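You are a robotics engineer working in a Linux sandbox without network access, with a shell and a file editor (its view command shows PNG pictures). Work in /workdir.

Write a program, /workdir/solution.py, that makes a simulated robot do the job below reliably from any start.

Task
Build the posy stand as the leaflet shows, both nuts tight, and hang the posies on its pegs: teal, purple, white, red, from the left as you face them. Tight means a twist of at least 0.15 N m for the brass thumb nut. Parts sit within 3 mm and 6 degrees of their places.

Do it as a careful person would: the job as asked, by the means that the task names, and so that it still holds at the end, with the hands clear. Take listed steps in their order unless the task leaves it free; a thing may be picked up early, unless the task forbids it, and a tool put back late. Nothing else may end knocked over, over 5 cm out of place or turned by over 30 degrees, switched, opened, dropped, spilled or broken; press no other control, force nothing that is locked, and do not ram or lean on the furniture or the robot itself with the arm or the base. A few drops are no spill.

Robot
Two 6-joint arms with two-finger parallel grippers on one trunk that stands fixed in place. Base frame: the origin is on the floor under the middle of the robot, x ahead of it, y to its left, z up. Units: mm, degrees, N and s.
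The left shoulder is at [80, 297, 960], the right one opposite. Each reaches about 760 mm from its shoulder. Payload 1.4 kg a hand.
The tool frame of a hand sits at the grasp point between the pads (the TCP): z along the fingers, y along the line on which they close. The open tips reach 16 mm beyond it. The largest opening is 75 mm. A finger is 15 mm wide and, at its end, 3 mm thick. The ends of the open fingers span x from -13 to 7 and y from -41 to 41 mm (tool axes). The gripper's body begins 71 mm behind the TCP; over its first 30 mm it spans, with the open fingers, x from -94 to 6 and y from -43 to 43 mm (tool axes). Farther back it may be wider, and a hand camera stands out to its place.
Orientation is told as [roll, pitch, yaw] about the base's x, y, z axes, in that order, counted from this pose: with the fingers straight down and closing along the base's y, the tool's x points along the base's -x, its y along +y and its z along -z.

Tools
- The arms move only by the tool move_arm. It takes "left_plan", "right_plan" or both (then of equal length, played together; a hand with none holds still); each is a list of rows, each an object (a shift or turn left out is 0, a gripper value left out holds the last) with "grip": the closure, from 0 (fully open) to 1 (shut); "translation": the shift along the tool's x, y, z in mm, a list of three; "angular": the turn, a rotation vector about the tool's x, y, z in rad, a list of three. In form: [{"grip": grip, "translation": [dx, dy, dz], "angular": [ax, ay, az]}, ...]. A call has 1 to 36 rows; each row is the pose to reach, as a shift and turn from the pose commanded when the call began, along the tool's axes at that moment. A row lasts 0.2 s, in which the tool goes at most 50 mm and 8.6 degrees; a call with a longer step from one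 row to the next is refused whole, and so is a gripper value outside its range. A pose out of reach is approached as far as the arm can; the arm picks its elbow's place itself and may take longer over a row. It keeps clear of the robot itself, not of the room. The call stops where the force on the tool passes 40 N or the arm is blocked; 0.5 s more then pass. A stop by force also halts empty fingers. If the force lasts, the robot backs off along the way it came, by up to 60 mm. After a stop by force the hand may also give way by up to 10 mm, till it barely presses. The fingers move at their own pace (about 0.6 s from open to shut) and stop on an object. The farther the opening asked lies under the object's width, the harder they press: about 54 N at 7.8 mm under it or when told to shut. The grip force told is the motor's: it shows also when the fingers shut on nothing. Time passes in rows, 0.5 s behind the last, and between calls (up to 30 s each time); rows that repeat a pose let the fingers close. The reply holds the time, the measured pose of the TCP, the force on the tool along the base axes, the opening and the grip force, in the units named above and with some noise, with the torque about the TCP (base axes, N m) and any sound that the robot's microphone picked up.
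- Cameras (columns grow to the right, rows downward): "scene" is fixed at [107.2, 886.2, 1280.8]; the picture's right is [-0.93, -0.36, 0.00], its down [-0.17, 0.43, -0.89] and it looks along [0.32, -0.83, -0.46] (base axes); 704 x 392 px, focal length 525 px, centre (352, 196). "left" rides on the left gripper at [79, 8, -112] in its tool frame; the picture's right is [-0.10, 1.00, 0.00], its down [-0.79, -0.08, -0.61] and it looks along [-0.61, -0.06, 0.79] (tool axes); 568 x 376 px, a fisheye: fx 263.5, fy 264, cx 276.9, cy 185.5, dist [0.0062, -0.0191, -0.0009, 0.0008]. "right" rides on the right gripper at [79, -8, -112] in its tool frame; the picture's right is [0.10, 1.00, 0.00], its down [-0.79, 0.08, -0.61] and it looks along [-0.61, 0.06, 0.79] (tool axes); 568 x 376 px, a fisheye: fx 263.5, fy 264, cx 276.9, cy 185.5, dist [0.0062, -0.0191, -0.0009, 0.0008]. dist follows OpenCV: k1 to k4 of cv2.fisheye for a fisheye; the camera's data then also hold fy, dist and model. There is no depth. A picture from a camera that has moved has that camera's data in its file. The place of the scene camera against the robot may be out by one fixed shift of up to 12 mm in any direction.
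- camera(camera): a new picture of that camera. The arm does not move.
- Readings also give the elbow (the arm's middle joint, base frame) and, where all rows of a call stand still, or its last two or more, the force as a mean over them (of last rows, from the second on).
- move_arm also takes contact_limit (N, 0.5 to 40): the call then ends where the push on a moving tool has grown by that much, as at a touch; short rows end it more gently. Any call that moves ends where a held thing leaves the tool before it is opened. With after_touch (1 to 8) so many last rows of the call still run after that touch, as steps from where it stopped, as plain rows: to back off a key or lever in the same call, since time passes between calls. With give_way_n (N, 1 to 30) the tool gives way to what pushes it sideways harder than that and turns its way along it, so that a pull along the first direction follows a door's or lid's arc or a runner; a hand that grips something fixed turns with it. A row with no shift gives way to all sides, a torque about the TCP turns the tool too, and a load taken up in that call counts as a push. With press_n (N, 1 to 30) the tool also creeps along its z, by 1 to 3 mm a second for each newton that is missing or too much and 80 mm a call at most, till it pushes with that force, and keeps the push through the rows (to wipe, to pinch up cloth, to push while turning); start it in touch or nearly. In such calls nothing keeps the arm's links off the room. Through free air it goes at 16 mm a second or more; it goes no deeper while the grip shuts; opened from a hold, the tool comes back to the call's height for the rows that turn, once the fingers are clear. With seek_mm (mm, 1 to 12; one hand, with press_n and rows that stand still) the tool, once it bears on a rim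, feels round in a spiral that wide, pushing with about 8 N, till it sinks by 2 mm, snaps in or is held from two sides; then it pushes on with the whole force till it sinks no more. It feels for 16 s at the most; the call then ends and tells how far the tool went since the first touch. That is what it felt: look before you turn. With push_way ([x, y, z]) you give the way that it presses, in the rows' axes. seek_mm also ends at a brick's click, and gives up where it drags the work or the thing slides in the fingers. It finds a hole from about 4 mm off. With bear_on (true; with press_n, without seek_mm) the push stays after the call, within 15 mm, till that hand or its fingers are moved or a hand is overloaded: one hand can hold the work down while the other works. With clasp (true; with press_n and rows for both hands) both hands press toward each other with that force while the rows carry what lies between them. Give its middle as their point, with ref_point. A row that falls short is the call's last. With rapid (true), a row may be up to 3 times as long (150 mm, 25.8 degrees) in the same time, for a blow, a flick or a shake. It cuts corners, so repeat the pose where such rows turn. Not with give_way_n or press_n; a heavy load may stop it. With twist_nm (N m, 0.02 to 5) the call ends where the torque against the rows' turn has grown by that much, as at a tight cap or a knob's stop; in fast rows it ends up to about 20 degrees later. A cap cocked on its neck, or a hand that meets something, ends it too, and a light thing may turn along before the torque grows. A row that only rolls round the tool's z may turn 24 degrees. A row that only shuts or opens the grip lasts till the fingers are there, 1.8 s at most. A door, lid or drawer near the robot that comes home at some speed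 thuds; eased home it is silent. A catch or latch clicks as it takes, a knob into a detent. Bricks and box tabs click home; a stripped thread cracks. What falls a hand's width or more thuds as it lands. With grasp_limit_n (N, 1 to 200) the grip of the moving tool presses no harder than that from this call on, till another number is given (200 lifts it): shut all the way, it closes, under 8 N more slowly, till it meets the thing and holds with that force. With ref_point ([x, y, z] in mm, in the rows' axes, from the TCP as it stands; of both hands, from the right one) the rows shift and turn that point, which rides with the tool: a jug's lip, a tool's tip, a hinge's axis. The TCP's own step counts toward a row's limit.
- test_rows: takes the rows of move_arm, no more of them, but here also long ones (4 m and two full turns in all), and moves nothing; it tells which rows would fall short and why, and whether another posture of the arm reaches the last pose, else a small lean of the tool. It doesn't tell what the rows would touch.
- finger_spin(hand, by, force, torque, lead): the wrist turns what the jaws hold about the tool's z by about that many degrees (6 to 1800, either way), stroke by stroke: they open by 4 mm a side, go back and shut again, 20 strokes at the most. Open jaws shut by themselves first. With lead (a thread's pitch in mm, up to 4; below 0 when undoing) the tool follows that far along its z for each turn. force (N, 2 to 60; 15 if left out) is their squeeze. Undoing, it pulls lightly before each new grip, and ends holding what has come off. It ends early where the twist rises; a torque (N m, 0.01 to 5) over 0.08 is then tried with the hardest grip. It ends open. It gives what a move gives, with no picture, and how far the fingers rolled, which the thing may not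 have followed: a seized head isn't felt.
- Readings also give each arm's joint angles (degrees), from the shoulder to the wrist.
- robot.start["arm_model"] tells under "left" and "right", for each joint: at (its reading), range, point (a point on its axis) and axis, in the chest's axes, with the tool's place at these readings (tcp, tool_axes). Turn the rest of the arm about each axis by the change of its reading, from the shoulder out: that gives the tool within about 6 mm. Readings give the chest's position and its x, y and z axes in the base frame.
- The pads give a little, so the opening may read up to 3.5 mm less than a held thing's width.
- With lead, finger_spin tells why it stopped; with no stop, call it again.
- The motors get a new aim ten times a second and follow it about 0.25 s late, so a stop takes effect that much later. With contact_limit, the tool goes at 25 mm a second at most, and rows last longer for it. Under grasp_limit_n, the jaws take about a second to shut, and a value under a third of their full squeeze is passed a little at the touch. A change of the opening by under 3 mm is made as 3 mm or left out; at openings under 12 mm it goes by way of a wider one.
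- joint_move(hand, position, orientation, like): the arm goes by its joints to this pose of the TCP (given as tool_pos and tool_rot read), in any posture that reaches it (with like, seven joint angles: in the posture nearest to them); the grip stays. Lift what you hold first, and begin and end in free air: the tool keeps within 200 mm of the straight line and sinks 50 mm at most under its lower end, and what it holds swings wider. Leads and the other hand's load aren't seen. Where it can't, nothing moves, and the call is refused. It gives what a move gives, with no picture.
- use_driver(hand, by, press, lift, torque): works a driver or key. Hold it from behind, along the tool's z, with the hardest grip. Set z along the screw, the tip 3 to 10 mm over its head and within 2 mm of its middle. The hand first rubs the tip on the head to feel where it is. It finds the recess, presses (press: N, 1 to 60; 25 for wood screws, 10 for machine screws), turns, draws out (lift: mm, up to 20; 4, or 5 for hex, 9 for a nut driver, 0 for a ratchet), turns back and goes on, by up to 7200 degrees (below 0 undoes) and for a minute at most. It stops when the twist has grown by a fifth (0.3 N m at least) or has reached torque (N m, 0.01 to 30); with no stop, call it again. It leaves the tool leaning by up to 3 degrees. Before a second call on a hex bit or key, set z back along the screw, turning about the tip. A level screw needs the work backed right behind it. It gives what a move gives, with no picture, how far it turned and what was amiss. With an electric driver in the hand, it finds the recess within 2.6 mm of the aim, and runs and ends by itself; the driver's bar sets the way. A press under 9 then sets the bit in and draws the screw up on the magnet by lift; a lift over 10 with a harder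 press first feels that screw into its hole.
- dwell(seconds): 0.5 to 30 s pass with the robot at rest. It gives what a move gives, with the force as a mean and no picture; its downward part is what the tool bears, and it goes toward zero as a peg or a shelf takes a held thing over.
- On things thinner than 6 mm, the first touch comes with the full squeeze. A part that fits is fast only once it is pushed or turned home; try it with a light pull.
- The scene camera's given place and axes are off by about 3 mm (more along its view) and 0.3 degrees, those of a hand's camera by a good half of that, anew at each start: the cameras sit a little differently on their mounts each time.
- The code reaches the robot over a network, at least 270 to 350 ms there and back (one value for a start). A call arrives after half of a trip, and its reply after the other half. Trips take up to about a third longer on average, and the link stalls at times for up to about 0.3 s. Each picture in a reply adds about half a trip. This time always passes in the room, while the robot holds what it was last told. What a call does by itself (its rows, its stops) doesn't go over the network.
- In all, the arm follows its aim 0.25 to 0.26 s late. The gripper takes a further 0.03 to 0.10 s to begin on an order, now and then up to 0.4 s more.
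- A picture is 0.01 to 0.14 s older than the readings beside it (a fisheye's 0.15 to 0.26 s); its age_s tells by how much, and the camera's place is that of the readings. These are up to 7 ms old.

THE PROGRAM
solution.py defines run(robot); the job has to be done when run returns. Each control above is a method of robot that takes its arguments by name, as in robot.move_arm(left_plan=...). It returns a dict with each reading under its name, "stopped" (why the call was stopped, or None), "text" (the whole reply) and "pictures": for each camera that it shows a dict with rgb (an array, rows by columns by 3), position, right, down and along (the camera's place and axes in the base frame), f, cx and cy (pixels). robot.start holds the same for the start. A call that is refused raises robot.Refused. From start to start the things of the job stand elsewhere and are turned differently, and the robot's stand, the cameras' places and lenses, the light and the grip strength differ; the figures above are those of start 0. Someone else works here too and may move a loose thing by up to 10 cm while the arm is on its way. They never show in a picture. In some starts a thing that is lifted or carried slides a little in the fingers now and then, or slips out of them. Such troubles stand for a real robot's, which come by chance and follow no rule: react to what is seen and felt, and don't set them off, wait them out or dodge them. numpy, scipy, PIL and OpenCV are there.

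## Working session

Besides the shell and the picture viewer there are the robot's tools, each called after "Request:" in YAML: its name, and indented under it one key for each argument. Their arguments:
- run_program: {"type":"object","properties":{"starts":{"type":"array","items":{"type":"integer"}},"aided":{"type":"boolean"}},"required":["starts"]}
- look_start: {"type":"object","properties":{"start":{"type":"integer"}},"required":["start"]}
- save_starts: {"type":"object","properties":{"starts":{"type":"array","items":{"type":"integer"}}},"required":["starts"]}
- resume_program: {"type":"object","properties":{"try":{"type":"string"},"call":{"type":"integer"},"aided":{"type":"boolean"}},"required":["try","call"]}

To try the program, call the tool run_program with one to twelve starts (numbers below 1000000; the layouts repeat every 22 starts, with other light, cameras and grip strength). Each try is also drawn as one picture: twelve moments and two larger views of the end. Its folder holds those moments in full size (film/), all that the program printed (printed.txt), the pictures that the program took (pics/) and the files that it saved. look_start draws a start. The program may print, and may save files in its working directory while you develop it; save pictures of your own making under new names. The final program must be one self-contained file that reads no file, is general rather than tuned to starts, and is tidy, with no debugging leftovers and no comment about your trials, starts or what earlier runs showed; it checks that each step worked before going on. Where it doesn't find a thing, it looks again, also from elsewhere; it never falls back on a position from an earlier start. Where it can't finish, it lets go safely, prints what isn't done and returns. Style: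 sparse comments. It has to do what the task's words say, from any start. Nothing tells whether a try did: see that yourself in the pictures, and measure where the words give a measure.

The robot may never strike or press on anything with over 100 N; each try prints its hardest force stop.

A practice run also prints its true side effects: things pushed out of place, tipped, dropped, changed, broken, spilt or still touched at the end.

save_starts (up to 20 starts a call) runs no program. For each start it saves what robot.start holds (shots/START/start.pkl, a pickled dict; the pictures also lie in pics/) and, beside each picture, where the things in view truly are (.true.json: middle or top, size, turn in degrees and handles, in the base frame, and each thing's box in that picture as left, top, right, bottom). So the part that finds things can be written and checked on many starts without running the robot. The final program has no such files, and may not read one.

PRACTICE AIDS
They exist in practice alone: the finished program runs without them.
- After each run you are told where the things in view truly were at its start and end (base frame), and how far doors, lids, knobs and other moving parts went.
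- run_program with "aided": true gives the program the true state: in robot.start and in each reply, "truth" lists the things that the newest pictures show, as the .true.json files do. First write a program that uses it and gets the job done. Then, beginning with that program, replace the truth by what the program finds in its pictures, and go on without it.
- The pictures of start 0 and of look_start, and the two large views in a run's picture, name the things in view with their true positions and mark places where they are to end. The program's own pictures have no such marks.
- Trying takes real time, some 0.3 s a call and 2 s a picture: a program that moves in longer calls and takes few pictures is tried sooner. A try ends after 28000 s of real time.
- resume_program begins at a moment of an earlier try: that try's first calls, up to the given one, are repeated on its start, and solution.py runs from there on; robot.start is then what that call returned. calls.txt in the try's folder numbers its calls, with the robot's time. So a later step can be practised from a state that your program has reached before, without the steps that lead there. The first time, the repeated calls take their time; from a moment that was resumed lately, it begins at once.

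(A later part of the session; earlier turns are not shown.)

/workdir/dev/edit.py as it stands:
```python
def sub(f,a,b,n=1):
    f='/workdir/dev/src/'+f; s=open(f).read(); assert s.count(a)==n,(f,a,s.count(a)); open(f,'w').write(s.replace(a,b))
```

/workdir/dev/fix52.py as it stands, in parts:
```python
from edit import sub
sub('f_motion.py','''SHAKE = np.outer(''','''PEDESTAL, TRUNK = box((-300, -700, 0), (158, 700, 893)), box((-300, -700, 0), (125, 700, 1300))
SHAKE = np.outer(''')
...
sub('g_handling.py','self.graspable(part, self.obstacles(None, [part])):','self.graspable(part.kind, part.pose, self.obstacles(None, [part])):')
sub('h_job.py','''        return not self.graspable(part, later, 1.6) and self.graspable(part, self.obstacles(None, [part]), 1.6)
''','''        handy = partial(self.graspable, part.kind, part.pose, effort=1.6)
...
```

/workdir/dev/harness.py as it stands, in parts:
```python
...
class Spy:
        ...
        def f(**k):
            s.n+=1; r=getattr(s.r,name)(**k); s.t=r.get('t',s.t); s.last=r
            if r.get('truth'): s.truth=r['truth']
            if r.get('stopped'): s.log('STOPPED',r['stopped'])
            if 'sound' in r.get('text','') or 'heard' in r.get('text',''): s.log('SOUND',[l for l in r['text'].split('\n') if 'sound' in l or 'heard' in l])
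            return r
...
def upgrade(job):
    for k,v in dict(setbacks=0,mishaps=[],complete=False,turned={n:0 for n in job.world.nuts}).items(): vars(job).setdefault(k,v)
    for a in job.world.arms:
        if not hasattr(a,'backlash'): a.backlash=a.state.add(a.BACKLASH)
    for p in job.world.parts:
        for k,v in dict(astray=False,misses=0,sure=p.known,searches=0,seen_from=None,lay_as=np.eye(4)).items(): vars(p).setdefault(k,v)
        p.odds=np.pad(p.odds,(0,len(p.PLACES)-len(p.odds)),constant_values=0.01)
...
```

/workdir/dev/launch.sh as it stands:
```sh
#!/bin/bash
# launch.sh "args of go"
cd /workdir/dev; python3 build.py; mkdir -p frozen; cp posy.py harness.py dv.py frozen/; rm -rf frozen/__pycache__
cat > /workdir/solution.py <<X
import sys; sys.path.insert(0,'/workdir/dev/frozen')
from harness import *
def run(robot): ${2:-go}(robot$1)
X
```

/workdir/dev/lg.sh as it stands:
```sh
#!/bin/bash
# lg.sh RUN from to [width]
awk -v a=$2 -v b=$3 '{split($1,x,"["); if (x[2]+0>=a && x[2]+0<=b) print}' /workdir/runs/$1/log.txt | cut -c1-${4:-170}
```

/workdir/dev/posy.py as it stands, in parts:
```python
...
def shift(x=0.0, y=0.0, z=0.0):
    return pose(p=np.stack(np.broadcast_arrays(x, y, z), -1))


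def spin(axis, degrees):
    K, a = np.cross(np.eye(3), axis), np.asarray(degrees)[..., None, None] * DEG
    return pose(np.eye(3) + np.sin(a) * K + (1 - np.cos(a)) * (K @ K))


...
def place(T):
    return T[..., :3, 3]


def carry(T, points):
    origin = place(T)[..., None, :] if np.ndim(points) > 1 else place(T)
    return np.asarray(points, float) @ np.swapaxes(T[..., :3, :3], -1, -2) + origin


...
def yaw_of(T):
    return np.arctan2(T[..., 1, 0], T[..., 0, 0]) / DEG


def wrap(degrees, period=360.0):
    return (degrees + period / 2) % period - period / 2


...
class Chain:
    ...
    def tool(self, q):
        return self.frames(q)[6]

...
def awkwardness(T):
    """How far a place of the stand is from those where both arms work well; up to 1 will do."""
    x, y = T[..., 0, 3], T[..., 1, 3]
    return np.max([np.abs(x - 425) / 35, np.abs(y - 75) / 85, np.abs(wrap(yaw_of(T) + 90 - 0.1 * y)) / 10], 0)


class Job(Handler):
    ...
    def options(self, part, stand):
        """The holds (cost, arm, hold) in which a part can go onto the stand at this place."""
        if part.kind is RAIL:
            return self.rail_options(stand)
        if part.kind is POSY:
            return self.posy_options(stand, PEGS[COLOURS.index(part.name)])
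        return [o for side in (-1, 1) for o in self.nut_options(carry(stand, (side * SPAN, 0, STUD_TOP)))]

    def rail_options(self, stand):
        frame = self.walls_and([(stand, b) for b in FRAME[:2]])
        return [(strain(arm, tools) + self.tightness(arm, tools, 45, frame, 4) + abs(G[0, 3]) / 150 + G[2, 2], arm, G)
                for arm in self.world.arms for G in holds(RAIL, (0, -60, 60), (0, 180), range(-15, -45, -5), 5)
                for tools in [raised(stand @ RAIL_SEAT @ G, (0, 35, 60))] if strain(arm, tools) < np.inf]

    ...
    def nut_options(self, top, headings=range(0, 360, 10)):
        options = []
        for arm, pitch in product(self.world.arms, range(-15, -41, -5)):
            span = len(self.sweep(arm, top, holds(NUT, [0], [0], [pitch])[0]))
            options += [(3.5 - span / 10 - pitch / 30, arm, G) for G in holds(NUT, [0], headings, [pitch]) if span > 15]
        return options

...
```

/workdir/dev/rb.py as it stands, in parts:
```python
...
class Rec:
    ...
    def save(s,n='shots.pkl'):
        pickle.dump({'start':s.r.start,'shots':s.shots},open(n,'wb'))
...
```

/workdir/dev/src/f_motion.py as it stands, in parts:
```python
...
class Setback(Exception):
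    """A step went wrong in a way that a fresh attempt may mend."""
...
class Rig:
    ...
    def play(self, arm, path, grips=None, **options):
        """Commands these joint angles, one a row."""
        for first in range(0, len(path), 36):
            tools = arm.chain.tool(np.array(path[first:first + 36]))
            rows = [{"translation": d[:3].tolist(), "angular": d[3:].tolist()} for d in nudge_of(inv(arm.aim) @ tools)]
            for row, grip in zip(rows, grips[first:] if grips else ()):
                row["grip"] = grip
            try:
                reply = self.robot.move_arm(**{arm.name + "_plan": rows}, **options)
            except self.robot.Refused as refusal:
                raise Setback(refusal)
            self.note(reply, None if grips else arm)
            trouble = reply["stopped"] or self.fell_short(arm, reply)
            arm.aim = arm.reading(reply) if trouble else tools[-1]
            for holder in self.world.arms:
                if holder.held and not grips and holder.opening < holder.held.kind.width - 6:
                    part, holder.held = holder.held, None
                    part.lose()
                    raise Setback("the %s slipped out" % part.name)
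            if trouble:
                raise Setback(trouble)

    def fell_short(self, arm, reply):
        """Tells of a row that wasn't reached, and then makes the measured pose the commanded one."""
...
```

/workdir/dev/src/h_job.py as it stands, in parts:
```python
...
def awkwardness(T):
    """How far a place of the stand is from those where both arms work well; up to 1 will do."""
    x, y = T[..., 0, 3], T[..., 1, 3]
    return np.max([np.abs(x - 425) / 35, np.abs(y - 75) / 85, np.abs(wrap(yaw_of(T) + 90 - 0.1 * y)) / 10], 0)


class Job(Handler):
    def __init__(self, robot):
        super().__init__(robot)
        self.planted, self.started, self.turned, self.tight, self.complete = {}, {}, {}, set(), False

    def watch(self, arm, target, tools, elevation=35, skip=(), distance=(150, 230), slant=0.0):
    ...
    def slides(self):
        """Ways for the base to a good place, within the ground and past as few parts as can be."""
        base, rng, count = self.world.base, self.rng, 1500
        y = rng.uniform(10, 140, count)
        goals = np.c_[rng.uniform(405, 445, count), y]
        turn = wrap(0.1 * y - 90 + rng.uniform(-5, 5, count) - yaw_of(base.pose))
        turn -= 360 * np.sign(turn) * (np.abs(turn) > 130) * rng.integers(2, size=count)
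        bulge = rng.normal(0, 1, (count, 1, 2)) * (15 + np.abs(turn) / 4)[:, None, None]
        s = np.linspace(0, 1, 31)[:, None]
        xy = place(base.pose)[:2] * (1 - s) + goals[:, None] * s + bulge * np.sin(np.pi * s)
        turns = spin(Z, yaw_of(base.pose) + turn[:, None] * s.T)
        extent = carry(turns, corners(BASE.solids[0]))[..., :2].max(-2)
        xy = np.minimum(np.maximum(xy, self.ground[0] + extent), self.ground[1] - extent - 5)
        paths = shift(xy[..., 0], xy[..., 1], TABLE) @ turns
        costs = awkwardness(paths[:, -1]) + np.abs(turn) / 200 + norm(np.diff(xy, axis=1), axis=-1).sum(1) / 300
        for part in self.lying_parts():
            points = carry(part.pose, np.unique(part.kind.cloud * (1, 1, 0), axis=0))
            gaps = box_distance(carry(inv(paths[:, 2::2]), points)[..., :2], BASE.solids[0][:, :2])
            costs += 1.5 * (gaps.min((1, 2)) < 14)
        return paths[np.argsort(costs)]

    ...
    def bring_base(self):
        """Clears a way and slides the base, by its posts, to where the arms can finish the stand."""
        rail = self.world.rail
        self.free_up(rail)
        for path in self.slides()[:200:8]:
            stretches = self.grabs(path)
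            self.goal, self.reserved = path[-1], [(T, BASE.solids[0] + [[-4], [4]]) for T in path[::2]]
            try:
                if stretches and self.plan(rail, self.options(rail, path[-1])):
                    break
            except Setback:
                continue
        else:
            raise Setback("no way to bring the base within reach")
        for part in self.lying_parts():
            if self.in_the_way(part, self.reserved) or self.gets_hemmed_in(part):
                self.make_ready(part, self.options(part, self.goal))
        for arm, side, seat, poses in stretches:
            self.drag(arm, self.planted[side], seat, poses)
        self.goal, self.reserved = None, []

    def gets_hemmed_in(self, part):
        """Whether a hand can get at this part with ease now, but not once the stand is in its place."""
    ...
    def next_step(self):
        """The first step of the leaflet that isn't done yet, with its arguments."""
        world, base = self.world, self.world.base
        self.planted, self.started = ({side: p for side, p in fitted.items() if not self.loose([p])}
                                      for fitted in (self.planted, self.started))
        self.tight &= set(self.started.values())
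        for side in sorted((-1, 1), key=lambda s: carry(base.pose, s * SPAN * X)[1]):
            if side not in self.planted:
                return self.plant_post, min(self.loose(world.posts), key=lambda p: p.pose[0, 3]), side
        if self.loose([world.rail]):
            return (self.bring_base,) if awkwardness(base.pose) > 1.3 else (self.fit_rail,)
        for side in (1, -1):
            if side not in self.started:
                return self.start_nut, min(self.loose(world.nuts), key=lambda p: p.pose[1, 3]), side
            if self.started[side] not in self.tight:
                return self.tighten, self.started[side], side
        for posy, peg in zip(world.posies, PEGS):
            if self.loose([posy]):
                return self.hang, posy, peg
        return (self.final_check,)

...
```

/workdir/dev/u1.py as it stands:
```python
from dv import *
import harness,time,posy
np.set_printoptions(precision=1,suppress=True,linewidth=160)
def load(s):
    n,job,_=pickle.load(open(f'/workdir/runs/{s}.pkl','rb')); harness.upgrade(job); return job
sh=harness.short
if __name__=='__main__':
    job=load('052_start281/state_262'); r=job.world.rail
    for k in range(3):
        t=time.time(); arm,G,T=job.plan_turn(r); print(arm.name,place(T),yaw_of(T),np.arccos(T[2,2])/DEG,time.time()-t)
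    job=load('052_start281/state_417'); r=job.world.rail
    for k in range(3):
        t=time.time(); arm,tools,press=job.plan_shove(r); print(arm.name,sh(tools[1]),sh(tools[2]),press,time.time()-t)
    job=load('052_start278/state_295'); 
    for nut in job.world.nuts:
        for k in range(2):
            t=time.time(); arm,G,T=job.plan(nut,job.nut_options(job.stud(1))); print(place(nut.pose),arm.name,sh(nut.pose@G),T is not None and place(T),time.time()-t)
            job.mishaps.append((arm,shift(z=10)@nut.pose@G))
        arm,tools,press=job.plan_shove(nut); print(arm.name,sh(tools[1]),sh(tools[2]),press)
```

```bash
cd /workdir/dev && export OMP_NUM_THREADS=1 OPENBLAS_NUM_THREADS=1 && ls ../runs/056_start296/state*; cat > u2.py <<'E'
from u1 import *
import sys
job=load('056_start296/state_619'); w=job.world; B=w.base.pose
print(place(B),yaw_of(B),awkwardness(B),job.ground)
for p in w.posies:
    o=job.options(p,B); print(p.name,place(p.pose),[(round(float(c),1)) for c,a,G in o])
for x in (400,415,430,445,460,480):
    row=[]
    for yaw in (-100,-95,-90,-85,-80,-75,-70,-65):
        S=shift(x,B[1,3],TABLE)@spin(Z,yaw)
        row.append(max(min(c for c,a,G in job.options(p,S)) for p in w.posies))
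    print(x,np.array(row))
E
python3 u2.py; grep -n "STEP\|> drag" ../runs/056_start296/log.txt | head -20
```

```text
../runs/056_start296/state_130.pkl
../runs/056_start296/state_179.pkl
../runs/056_start296/state_267.pkl
../runs/056_start296/state_306.pkl
../runs/056_start296/state_32.pkl
../runs/056_start296/state_332.pkl
../runs/056_start296/state_475.pkl
../runs/056_start296/state_499.pkl
../runs/056_start296/state_619.pkl
../runs/056_start296/state_626.pkl
../runs/056_start296/state_634.pkl
../runs/056_start296/state_641.pkl
../runs/056_start296/state_649.pkl
../runs/056_start296/state_67.pkl
../runs/056_start296/state_88.pkl
[407.5  97.8 740.2] -69.95963364578097 1.0257034554636988 [[ 264.4 -215. ]
 [ 728.8  547.7]]
teal [ 547.4 -173.4  750.7] [inf, inf, inf, inf, inf, inf, inf, inf, inf, inf, inf, inf, inf, inf, inf, inf]
purple [ 345.5 -176.1  751.1] [inf, inf, inf, inf, inf, 4.1, inf, 3.9, inf, inf, inf, inf, inf, inf, inf, 6.7]
white [332.  -64.  750.8] [inf, inf, inf, inf, inf, 1.6, 0.7, 0.6, inf, inf, inf, inf, inf, inf, 5.3, 4.2]
red [524.9 -91.6 750.7] [inf, inf, inf, inf, 0.5, 0.2, 0.0, 0.0, inf, inf, inf, inf, 5.5, 4.8, 3.8, 1.4]
400 [inf inf inf inf inf inf inf inf]
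415 [inf 5.9 inf 5.2 5.2 5.3 inf inf]
430 [3.2 2.6 2.4 3.7 3.8 3.4 3.1 2.8]
445 [1.2 0.9 0.4 0.4 1.3 2.3 1.4 0.9]
460 [0.4 0.  0.  0.  0.  0.3 0.7 0. ]
480 [0. 0. 0. 0. 0. 0. 0. 0.]
55:[32 117] STEP plant_post post -1
110:[67 202] STEP plant_post post -1
146:[88 262] STEP plant_post post -1
205:[130 373] STEP plant_post post 1
272:[179 497] STEP bring_base
343:[224 638] > drag left post
355:[238 700] > drag right post
370:[254 754] > drag right post
383:[267 794] STEP fit_rail
438:[306 895] STEP start_nut nut 1
474:[332 969] STEP tighten nut 1
623:[475 1432] STEP start_nut nut -1
657:[499 1494] STEP tighten nut -1
758:[619 1895] STEP hang teal -90.0
772:[626 1922] STEP hang teal -90.0
786:[634 1950] STEP hang teal -90.0
800:[641 1977] STEP hang teal -90.0
814:[649 2006] STEP hang teal -90.0
```

```bash
cd /workdir/dev && export OMP_NUM_THREADS=1 OPENBLAS_NUM_THREADS=1 && cat > u3.py <<'E'
from u1 import *
import sys
job=load(sys.argv[1]); w=job.world
print(sys.argv[1],[ (place(a.pose)-place(a.chain.tool(a.q))) for a in w.arms])
for y in (-10,40,90,140):
  for x in (420,440,460,480,500):
    row=[]
    for d in (-12,0,12):
        S=shift(x,y,TABLE)@spin(Z,0.1*y-90+d)
        po=max(min(c for c,a,G in job.options(p,S)) for p in w.posies)
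        nu=max(min([c for c,a,G in job.nut_options(carry(S,(s*SPAN,0,STUD_TOP)),[0])],default=9) for s in (-1,1))
        ra=min([c for c,a,G in job.rail_options(S)],default=9)
        row.append('%4.1f %4.1f %4.1f'%(ra,nu,po))
    print(y,x,' | '.join(row))
E
(python3 u3.py 056_start296/state_267 > a.log &  python3 u3.py 056_start287/state_32 > b.log; wait); paste a.log b.log
```

```text
056_start296/state_267 [array([-10.1,  -4.2,  -2.3]), array([-13. ,   7.1,  11.8])]	
-10 420 -0.8  0.8  4.9 | -0.6  0.9  4.3 | -0.8  1.2  5.2	
-10 440 -0.5  1.0  2.0 | -0.3  1.1  0.9 | -0.6  1.4  1.9	
-10 460 -0.4  1.2  0.3 | -0.1  1.3  0.0 | -0.4  1.5  0.0	
-10 480 -0.3  1.5  0.0 |  0.4  1.5  0.0 | -0.3  1.7  0.0	
-10 500  0.1  1.9  0.0 |  9.0  1.6  0.0 | -0.1  2.0  0.0	
40 420 -0.5  1.0  4.9 | -0.8  1.2  4.7 | -0.9  1.5  5.1	
40 440 -0.3  1.2  2.0 | -0.8  1.4  1.1 | -0.8  1.6  2.0	
40 460 -0.1  1.4  0.0 | -0.4  1.5  0.0 | -0.8  1.9  0.2	
40 480  0.3  1.5  0.0 | -0.2  1.7  0.0 | -0.5  2.2  0.0	
40 500  9.0  1.6  0.0 |  0.2  2.0  0.0 | -0.4  2.7  0.0	
90 420 -0.6  1.4  4.3 | -0.8  1.5  4.6 | -0.9  1.9  4.5	
90 440 -0.4  1.5  1.5 | -0.8  1.7  2.1 | -0.9  2.2  1.9	
90 460 -0.2  1.6  0.0 | -0.8  2.0  0.0 | -0.8  2.6  0.3	
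90 480  inf  1.8  0.0 | -0.5  2.4  0.0 | -0.8  3.1  0.0	
90 500  9.0  2.2  0.0 | -0.2  2.8  0.0 | -0.6  9.0  0.0	
140 420 -0.7  1.3  6.0 | -0.9  1.6  4.4 | -0.9  1.9  4.2	
140 440 -0.5  1.5  2.0 | -0.8  1.9  3.2 | -0.9  2.3  1.5	
140 460 -0.4  1.9  0.8 | -0.8  2.3  0.0 | -0.9  2.7  0.3	
140 480 -0.1  2.1  0.2 | -0.8  2.7  0.0 | -0.8  3.1  0.0	
140 500  9.0  2.5  0.0 | -0.5  3.1  0.0 | -0.8  9.0  0.0	Traceback (most recent call last):
  File "/workdir/dev/u3.py", line 3, in <module>
    job=load(sys.argv[1]); w=job.world
  File "/workdir/dev/u1.py", line 5, in load
    n,job,_=pickle.load(open(f'/workdir/runs/{s}.pkl','rb')); harness.upgrade(job); return job
                        ~~~~^^^^^^^^^^^^^^^^^^^^^^^^^^^^^^^
FileNotFoundError: [Errno 2] No such file or directory: '/workdir/runs/056_start287/state_32.pkl'
```

```bash
cd /workdir/dev && export OMP_NUM_THREADS=1 OPENBLAS_NUM_THREADS=1 && cat > u3.py <<'E'
from u1 import *
import sys,glob
out=[]
for run in sys.argv[2:]:
    fs=sorted(glob.glob(f'/workdir/runs/{run}/state_*.pkl'),key=lambda f:int(f.split('_')[-1][:-4]))
    job=load(fs[-2][14:-4]); w=job.world; job.walls=job.walls[:2]; job.mishaps=[]
    R=np.zeros((4,5,3,3))
    for i,y in enumerate((-10,40,90,140)):
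      for j,x in enumerate((420,435,450,465,480)):
        for k,d in enumerate((-12,0,12)):
            S=shift(x,y,TABLE)@spin(Z,0.1*y-90+d)
            po=max(min(c for c,a,G in job.options(p,S)) for p in w.posies)
            nu=max(min([c for c,a,G in job.nut_options(carry(S,(s*SPAN,0,STUD_TOP)),[0])],default=9) for s in (-1,1))
            ra=min([c for c,a,G in job.rail_options(S)],default=9)
            R[i,j,k]=ra,nu,po
    out.append(np.minimum(R,9))
np.save(sys.argv[1],out)
E
(python3 u3.py a.npy 056_start286 056_start287 056_start289 056_start290 056_start292 &  python3 u3.py b.npy 056_start293 056_start294 056_start295 056_start297 056_start298; wait); python3 - <<'E'
import numpy as np
R=np.r_[np.load('a.npy'),np.load('b.npy')]
for i,y in enumerate((-10,40,90,140)):
  for j,x in enumerate((420,435,450,465,480)):
    print(y,x,' | '.join('%4.1f %4.1f %4.1f'%tuple(R[:,i,j,k].max(0)) for k in range(3)),'   mean  ',' | '.join('%4.1f %4.1f %4.1f'%tuple(R[:,i,j,k].mean(0)) for k in range(3)))
E
```

```text
Still running in the background as job /tmp/bash_jobs.1000/ad1b4cc43d83 (pid 13294).
```

```bash
cat /tmp/bash_jobs.1000/ad1b4cc43d83/stdout /tmp/bash_jobs.1000/ad1b4cc43d83/stderr; cd /workdir/dev; ./lg.sh 056_start287 324 330 150; ./lg.sh 056_start293 757 765 150;  ./lg.sh 056_start295 364 373 150; ./lg.sh 056_start290 78 83 150
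```

```text
-10 420 -0.8  1.2  5.3 | -0.6  1.0  4.3 | -0.8  1.1  5.4    mean   -0.8  0.9  5.2 | -0.7  0.7  4.3 | -0.8  0.9  5.2
-10 435 -0.5  1.3  2.5 | -0.3  1.0  1.5 | -0.7  1.2  2.4    mean   -0.7  1.0  2.5 | -0.5  0.9  1.2 | -0.8  1.1  2.4
-10 450 -0.4  1.4  1.3 | -0.2  1.2  0.0 | -0.4  1.3  1.0    mean   -0.6  1.2  1.2 | -0.3  1.0  0.0 | -0.5  1.2  0.9
-10 465 -0.3  1.5  0.0 |  0.0  1.3  0.0 | -0.4  1.5  0.0    mean   -0.4  1.4  0.0 | -0.1  1.1  0.0 | -0.4  1.4  0.0
-10 480 -0.2  1.7  0.0 |  0.4  1.4  0.0 | -0.3  1.7  0.0    mean   -0.3  1.5  0.0 |  0.2  1.3  0.0 | -0.3  1.5  0.0
40 420 -0.4  1.0  5.0 | -0.8  1.2  4.7 | -0.8  1.4  5.6    mean   -0.5  0.8  5.0 | -0.8  1.0  4.7 | -0.8  1.3  5.1
40 435 -0.3  1.0  2.5 | -0.7  1.3  1.9 | -0.8  1.5  2.6    mean   -0.4  0.9  2.3 | -0.7  1.1  1.5 | -0.8  1.4  2.6
40 450 -0.2  1.2  1.1 | -0.5  1.4  0.0 | -0.8  1.8  1.3    mean   -0.3  1.0  0.8 | -0.7  1.3  0.0 | -0.8  1.5  1.1
40 465  0.2  1.3  0.0 | -0.2  1.5  0.0 | -0.8  2.1  0.0    mean   -0.2  1.2  0.0 | -0.4  1.4  0.0 | -0.8  1.7  0.0
40 480  9.0  1.4  0.0 |  0.1  1.8  0.0 | -0.4  2.4  0.0    mean    0.9  1.3  0.0 | -0.1  1.5  0.0 | -0.5  2.0  0.0
90 420 -0.4  1.3  4.3 | -0.8  1.5  4.7 | -0.8  2.0  6.4    mean   -0.6  1.1  4.3 | -0.8  1.4  4.6 | -0.9  1.7  4.7
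90 435 -0.3  1.4  2.3 | -0.8  1.7  3.6 | -0.8  2.3  2.5    mean   -0.4  1.2  1.9 | -0.8  1.5  3.2 | -0.9  1.9  2.5
90 450 -0.1  1.5  0.4 | -0.7  2.0  0.6 | -0.8  2.6  1.3    mean   -0.3  1.4  0.2 | -0.8  1.7  0.4 | -0.8  2.2  1.2
90 465  0.2  1.7  0.0 | -0.5  2.3  0.0 | -0.8  2.9  0.0    mean   -0.0  1.5  0.0 | -0.7  1.9  0.0 | -0.8  2.5  0.0
90 480  9.0  2.0  0.0 | -0.3  2.5  0.0 | -0.8  9.0  0.0    mean    6.4  1.7  0.0 | -0.5  2.2  0.0 | -0.8  3.4  0.0
140 420 -0.4  1.5  6.0 | -0.8  1.7  4.5 | -0.8  1.9  5.0    mean   -0.6  1.4  5.6 | -0.8  1.6  4.5 | -0.9  1.9  4.3
140 435 -0.4  1.5  2.7 | -0.8  1.9  3.9 | -0.8  2.2  2.2    mean   -0.5  1.5  2.2 | -0.8  1.8  3.6 | -0.9  2.1  2.1
140 450 -0.2  1.7  1.9 | -0.8  2.1  1.0 | -0.8  2.5  1.3    mean   -0.4  1.6  1.0 | -0.8  2.1  0.8 | -0.9  2.4  1.2
140 465 -0.0  1.9  0.8 | -0.6  2.3  0.1 | -0.8  2.9  0.0    mean   -0.3  1.9  0.5 | -0.7  2.3  0.0 | -0.8  2.7  0.0
140 480  0.2  2.1  0.3 | -0.5  2.7  0.0 | -0.8  3.1  0.0    mean   -0.1  2.1  0.0 | -0.7  2.6  0.0 | -0.8  3.1  0.0
[324 1014]   play right 4 [436.2 -86.8 984.2  -0.4 -29.5 -22.1] lag [ 0.02  0.5  -0.65  0.39 -1.    2.18] F [-0.4, -1.1, 0.8] T 0.36 w 22.4
[325 1016]   play right 2 [437.6 -86.9 985.    0.  -29.9 -24.3] lag [-0.04  0.18 -0.04 -0.23 -0.24  0.11] F [-1.7, -0.8, -0.4] T 0.04 w 43.5
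[326 1018]   play right 6 [ 437.8  -86.8 1010.8    0.2  -29.9  -24.6] lag [ 0.01 -0.01  0.17 -0.19 -0.17 -0.2 ] F [-0.5, -0.4, -0.9] T 0.04 w 43.5
[326 1018] > expect right nut
[327 1018] look right rail+0.91/0.65 post+1.00/1.00 teal+1.00/1.00 purple+0.94/0.90 red+0.88/0.83 nut+0.95/0.89 0.4s
[327 1018] STEP start_nut nut -1
[327 1018] > start_nut nut -1
[327 1018] > free_up nut
[327 1018] > pick right nut
[328 1029]   play right 2 [ 437.7  -85.8 1011.1    0.4  -29.9  -24.5] lag [ 0.03  0.05  0.1  -0.08 -0.23 -0.14] F [-0.2, 0.6, -0.2] T 0.02 w 43.5
[330 1038]   play right 39 [196.9 -83.2 814.7   3.2  36.  -42.9] lag [0. 0. 0. 0. 0. 0.] F [0.5, 1.4, 0.3] T 0.0 w 43.5
[330 1038] SETBACK in pick : the right arm fell short
[330 1038] > review
[330 1038] > expect rail post post nut
[330 1038] > inspect
[757 2350]   play right 12 [512.8 -81.2 788.    0.3 -14.5   8.4] lag [ 0.18 -0.11 -0.05  0.27 -0.17 -0.05] F [-0.5, 0.1, -0.7] T -0.02 w 33.6
[758 2354]   play right 14 [513.7 -81.1 760.4  -0.  -14.5   8.3] lag [ 0.11 -0.42  0.64 -0.24  0.12 -0.21] F [0.5, -0.1, 0.4] T -0.01 w 33.6
[759 2356]   play right 2 [513.5 -81.4 760.2   0.2 -14.6   8.2] lag [ 0.18 -0.17  0.08  0.23 -0.03 -0.23] F [0.4, 1.4, -0.2] T -0.01 w 11.0
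[760 2358]   play right 9 [513.  -81.1 800.9  -0.1 -14.1   8.5] lag [ 0.06 -1.15  1.04 -0.33  0.08  0.09] F [1.0, -0.6, 0.0] T 0.0 w 11.0
[760 2358] > put_down right
[762 2366]   play left 51 [ 307.7  102.9 1003.1  -12.6  -63.4   50.2] lag [0. 0. 0. 0. 0. 0.] F [-0.9, -0.3, -0.6] T -0.06 w 30.0
[762 2366] SETBACK in put_down : the left arm fell short
[762 2366] > lay_aside right
[762 2366] > put_down right
[763 2368]   play right 5 [ 522.1 -119.6  803.     0.   -13.5    0.4] lag [-0.02 -0.82  0.93 -0.44 -0.18 -0.12] F [1.8, 0.6, -0.2] T 0.02 w 11.0
[763 2368] > check_hold right
[764 2368] look right base+1.00/1.00 post+0.86/0.59 0.2s
[765 2368] look right base+1.00/1.00 post+0.88/0.65 0.2s
[365 1132]   play left 49 [222.4  46.7 806.8   0.2 -15.2 -88. ] lag [-0.09  0.18  0.04 -0.04 -0.06  0.07] F [-0.5, -0.8, 0.4] T 0.01 w 45.4
[365 1132] > confirm left nut
[366 1132] look left base+0.73/0.51 post+1.00/1.00 teal!0.56/0.60 red+0.78/0.77 nut+0.74/0.60 0.5s
[367 1134]   play left 2 [222.6  47.3 807.3   0.2 -15.2 -87.9] lag [ 0.02  0.16  0.03 -0.01 -0.06  0.08] F [0.0, 0.4, 0.3] T -0.02 w 45.4
[368 1137]   play left 12 [222.1  47.1 788.6   0.1 -15.  -87. ] lag [-0.01 -0.02 -0.    0.02 -0.06  0.01] F [0.4, 0.2, 0.0] T 0.0 w 45.4
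[369 1141]   play left 14 [222.2  46.6 760.8   0.  -15.  -86.8] lag [-0.01 -0.09  0.19 -0.13 -0.02  0.14] F [-0.4, 0.5, 0.4] T 0.03 w 45.4
[370 1142]   play left 2 [222.   46.5 760.9   0.  -15.  -86.8] lag [ 0.03 -0.06  0.19 -0.15 -0.03  0.18] F [-0.6, -1.0, 0.3] T 0.0 w 0.0
[371 1144]   play left 2 [222.2  46.6 760.9   0.  -15.  -86.8] lag [-0.01 -0.07  0.2  -0.15 -0.02  0.14] F [-0.4, 0.1, 0.2] T -0.01 w 44.9
[372 1148]   play left 14 [222.2  48.  804.8  -0.  -14.8 -87.8] lag [ 0.01 -0.6   0.08  0.04 -0.07  0.11] F [0.0, -1.0, -0.2] T 0.02 w 44.9
[372 1148] SETBACK in pick : missed the nut
[372 1148] > review
[372 1148] > expect rail post post nut
[372 1148] > inspect
[373 1149]   play left 2 [222.2  47.8 804.8  -0.  -14.8 -87.9] lag [ 0.03 -0.63  0.13  0.02 -0.04  0.03] F [-0.4, -0.8, -1.5] T 0.0 w 0.0
[78 249]   play left 29 [ 383.3 -179.3  808.9    0.   -30.   -52.1] lag [-0.09 -0.1   0.26 -0.77 -0.26  0.26] F [1.4, -1.8, -0.4] T 0.02 w 21.3
[78 249] > check_hold left
[79 249] look left base+0.71/0.43 rail+1.00/1.00 post+0.97/0.78 purple+1.00/1.00 white+1.00/1.00 red+0.87/0.69 0.5s
[80 254]   play left 15 [ 382.5 -183.   774.1   -0.1  -22.7  -52.6] lag [ 0.12 -0.75  1.54 -1.01  0.02 -0.03] F [1.0, -1.4, 1.1] T 0.04 w 21.3
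[81 256]   play left 6 [ 383.2 -182.2  765.1   -0.1  -22.7  -52.5] lag [ 0.01 -0.33  0.91 -0.81  0.08 -0.08] F [2.5, -2.7, -0.4] T 0.04 w 21.3
[82 258]   play left 2 [ 382.9 -182.9  764.7    0.1  -22.8  -52.7] lag [ 0.14 -0.37  0.89 -0.65 -0.13 -0.06] F [0.8, -0.1, -0.2] T 0.0 w 34.2
[82 258] SETBACK in put_down : out of the left arm's reach
[82 258] > review
[82 258] > expect
[82 258] STEP plant_post post 1
[82 258] > plant_post post 1
[82 258] > free_up post
[82 258] > pick right post
[83 268]   play left 35 [ 270.8  389.6 1010.4    0.   -10.    19.9] lag [ 0.27 -0.15  0.1   0.08 -0.09  0.08] F [1.0, -0.2, 0.9] T -0.03 w 34.2
```

```bash
cd /workdir/dev && export OMP_NUM_THREADS=1 OPENBLAS_NUM_THREADS=1 && python3 - <<'E'
from edit import sub
sub('h_job.py','''    return np.max([np.abs(x - 425) / 35, np.abs(y - 75) / 85, np.abs(wrap(yaw_of(T) + 90 - 0.1 * y)) / 10], 0)
''','''    return np.max([np.abs(x - 453) / 20, np.abs(y - 55) / 80, np.abs(wrap(yaw_of(T) + 92 - 0.1 * y)) / 11], 0)
''')
sub('h_job.py','''        y = rng.uniform(10, 140, count)
        goals = np.c_[rng.uniform(405, 445, count), y]
        turn = wrap(0.1 * y - 90 + rng.uniform(-5, 5, count) - yaw_of(base.pose))
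''','''        y = rng.uniform(5, 110, count)
        goals = np.c_[rng.uniform(442, 464, count), y]
        turn = wrap(0.1 * y - 92 + rng.uniform(-5, 5, count) - yaw_of(base.pose))
''')
sub('h_job.py','''            return (self.bring_base,) if awkwardness(base.pose) > 1.3 else (self.fit_rail,)
''','''            return (self.bring_base,) if awkwardness(base.pose) > 1 + 0.1 * self.slid else (self.fit_rail,)
''')
sub('h_job.py','''        self.goal, self.reserved = None, []

    def gets_hemmed_in''','''        self.goal, self.reserved, self.slid = None, [], self.slid + 1

    def gets_hemmed_in''')
sub('h_job.py','''        self.planted, self.started, self.turned, self.tight, self.complete = {}, {}, {}, set(), False
''','''        self.planted, self.started, self.turned, self.tight = {}, {}, {}, set()
        self.slid, self.complete = 0, False
''')
sub('f_motion.py','''            if trouble:
                raise Setback(trouble)
''','''            if trouble:
                self.mishaps.append((arm, arm.pose))
                raise Setback(trouble)
''')
E
sed -i "s/dict(setbacks=0,mishaps/dict(slid=0,setbacks=0,mishaps/" harness.py; python3 build.py; python3 - <<'E'
import json
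for n in (353,359,366,376,379,382):
    try: print(n,[(t['centre']) for t in json.load(open(f'/workdir/runs/056_start295/looks/{n}.json')) if 'nut' in t['name']])
    except Exception as e: pass
E
python3 lk.py "056_start295/366:r" 1; cat t10.py
```

```text
366 [[230.0, 45.0, 747.0], [458.0, -31.0, 970.0]]
379 [[194.0, 88.0, 747.0], [458.0, -31.0, 970.0]]
382 [[194.0, 88.0, 747.0], [458.0, -31.0, 970.0]]
from fake import *
import traceback
def dbg(k):
    t0=time.process_time(); seed=int((sys.argv+[0])[2]); j=Fake(k,k+seed,3*bool(seed)); w=j.world; n=0
    for i in range(40):
        try:
            j.empty_hands(); j.n=0
            step=j.next_step()
            if j.complete: break
            step[0](*step[1:])
        except Setback as e:
            tb=traceback.extract_tb(e.__traceback__); fr=e.__traceback__
            while fr.tb_next: fr=fr.tb_next
            L=fr.tb_frame.f_locals; print(k,e,[f.name for f in tb][1:],j.events[-3:])
            if 'goal' in L:
                arm=L['arm']; o=w.other(arm); b=L['best'].path
                print('  from',short(arm.pose),'to',short(arm.frames(L['goal'])[6]),'other',short(o.pose),'ends',L['ends'],'most',L['best'].lack)
                print('  best',j.clearance(arm,b,None,L['load'])[::4].round(),'alone',j.clearance(arm,b,None,L['load'],None,True)[::4].round())
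            else: print('  ',L['part'].name,place(L['part'].pose),'base',short(w.base.pose@spin(Y,180)),[(round(c,1),a.name) for c,a,G in L['options'][::36]])
            cv2.imwrite(f'/workdir/view/f{k}.png',top(j,j.reserved,str(k))); n+=1
            if n>1: break
    print(k,f'{j.t:.0f}s cpu {time.process_time()-t0:.0f}',' '.join(j.events),j.hits,flush=True)
def short(T): return str(np.r_[place(T),Rotation.from_matrix((T@spin(Y,180))[:3,:3]).as_euler('xyz',degrees=True)].round())
if __name__=='__main__':
    from multiprocessing import Pool
    with Pool(2) as P: P.map(dbg,eval(sys.argv[1]),1)
```

View /workdir/view/a.png

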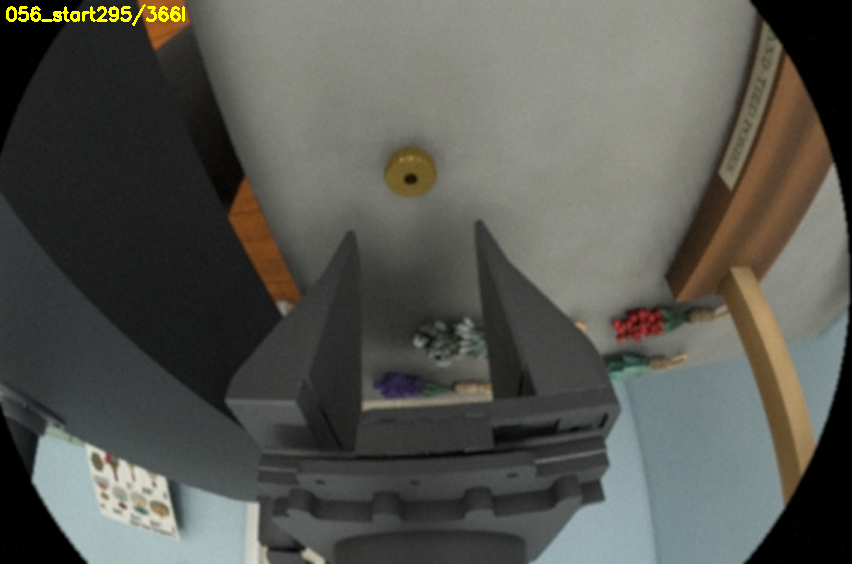

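```bash
cd /workdir/dev && ./launch.sh
```

```text
(no output)
```

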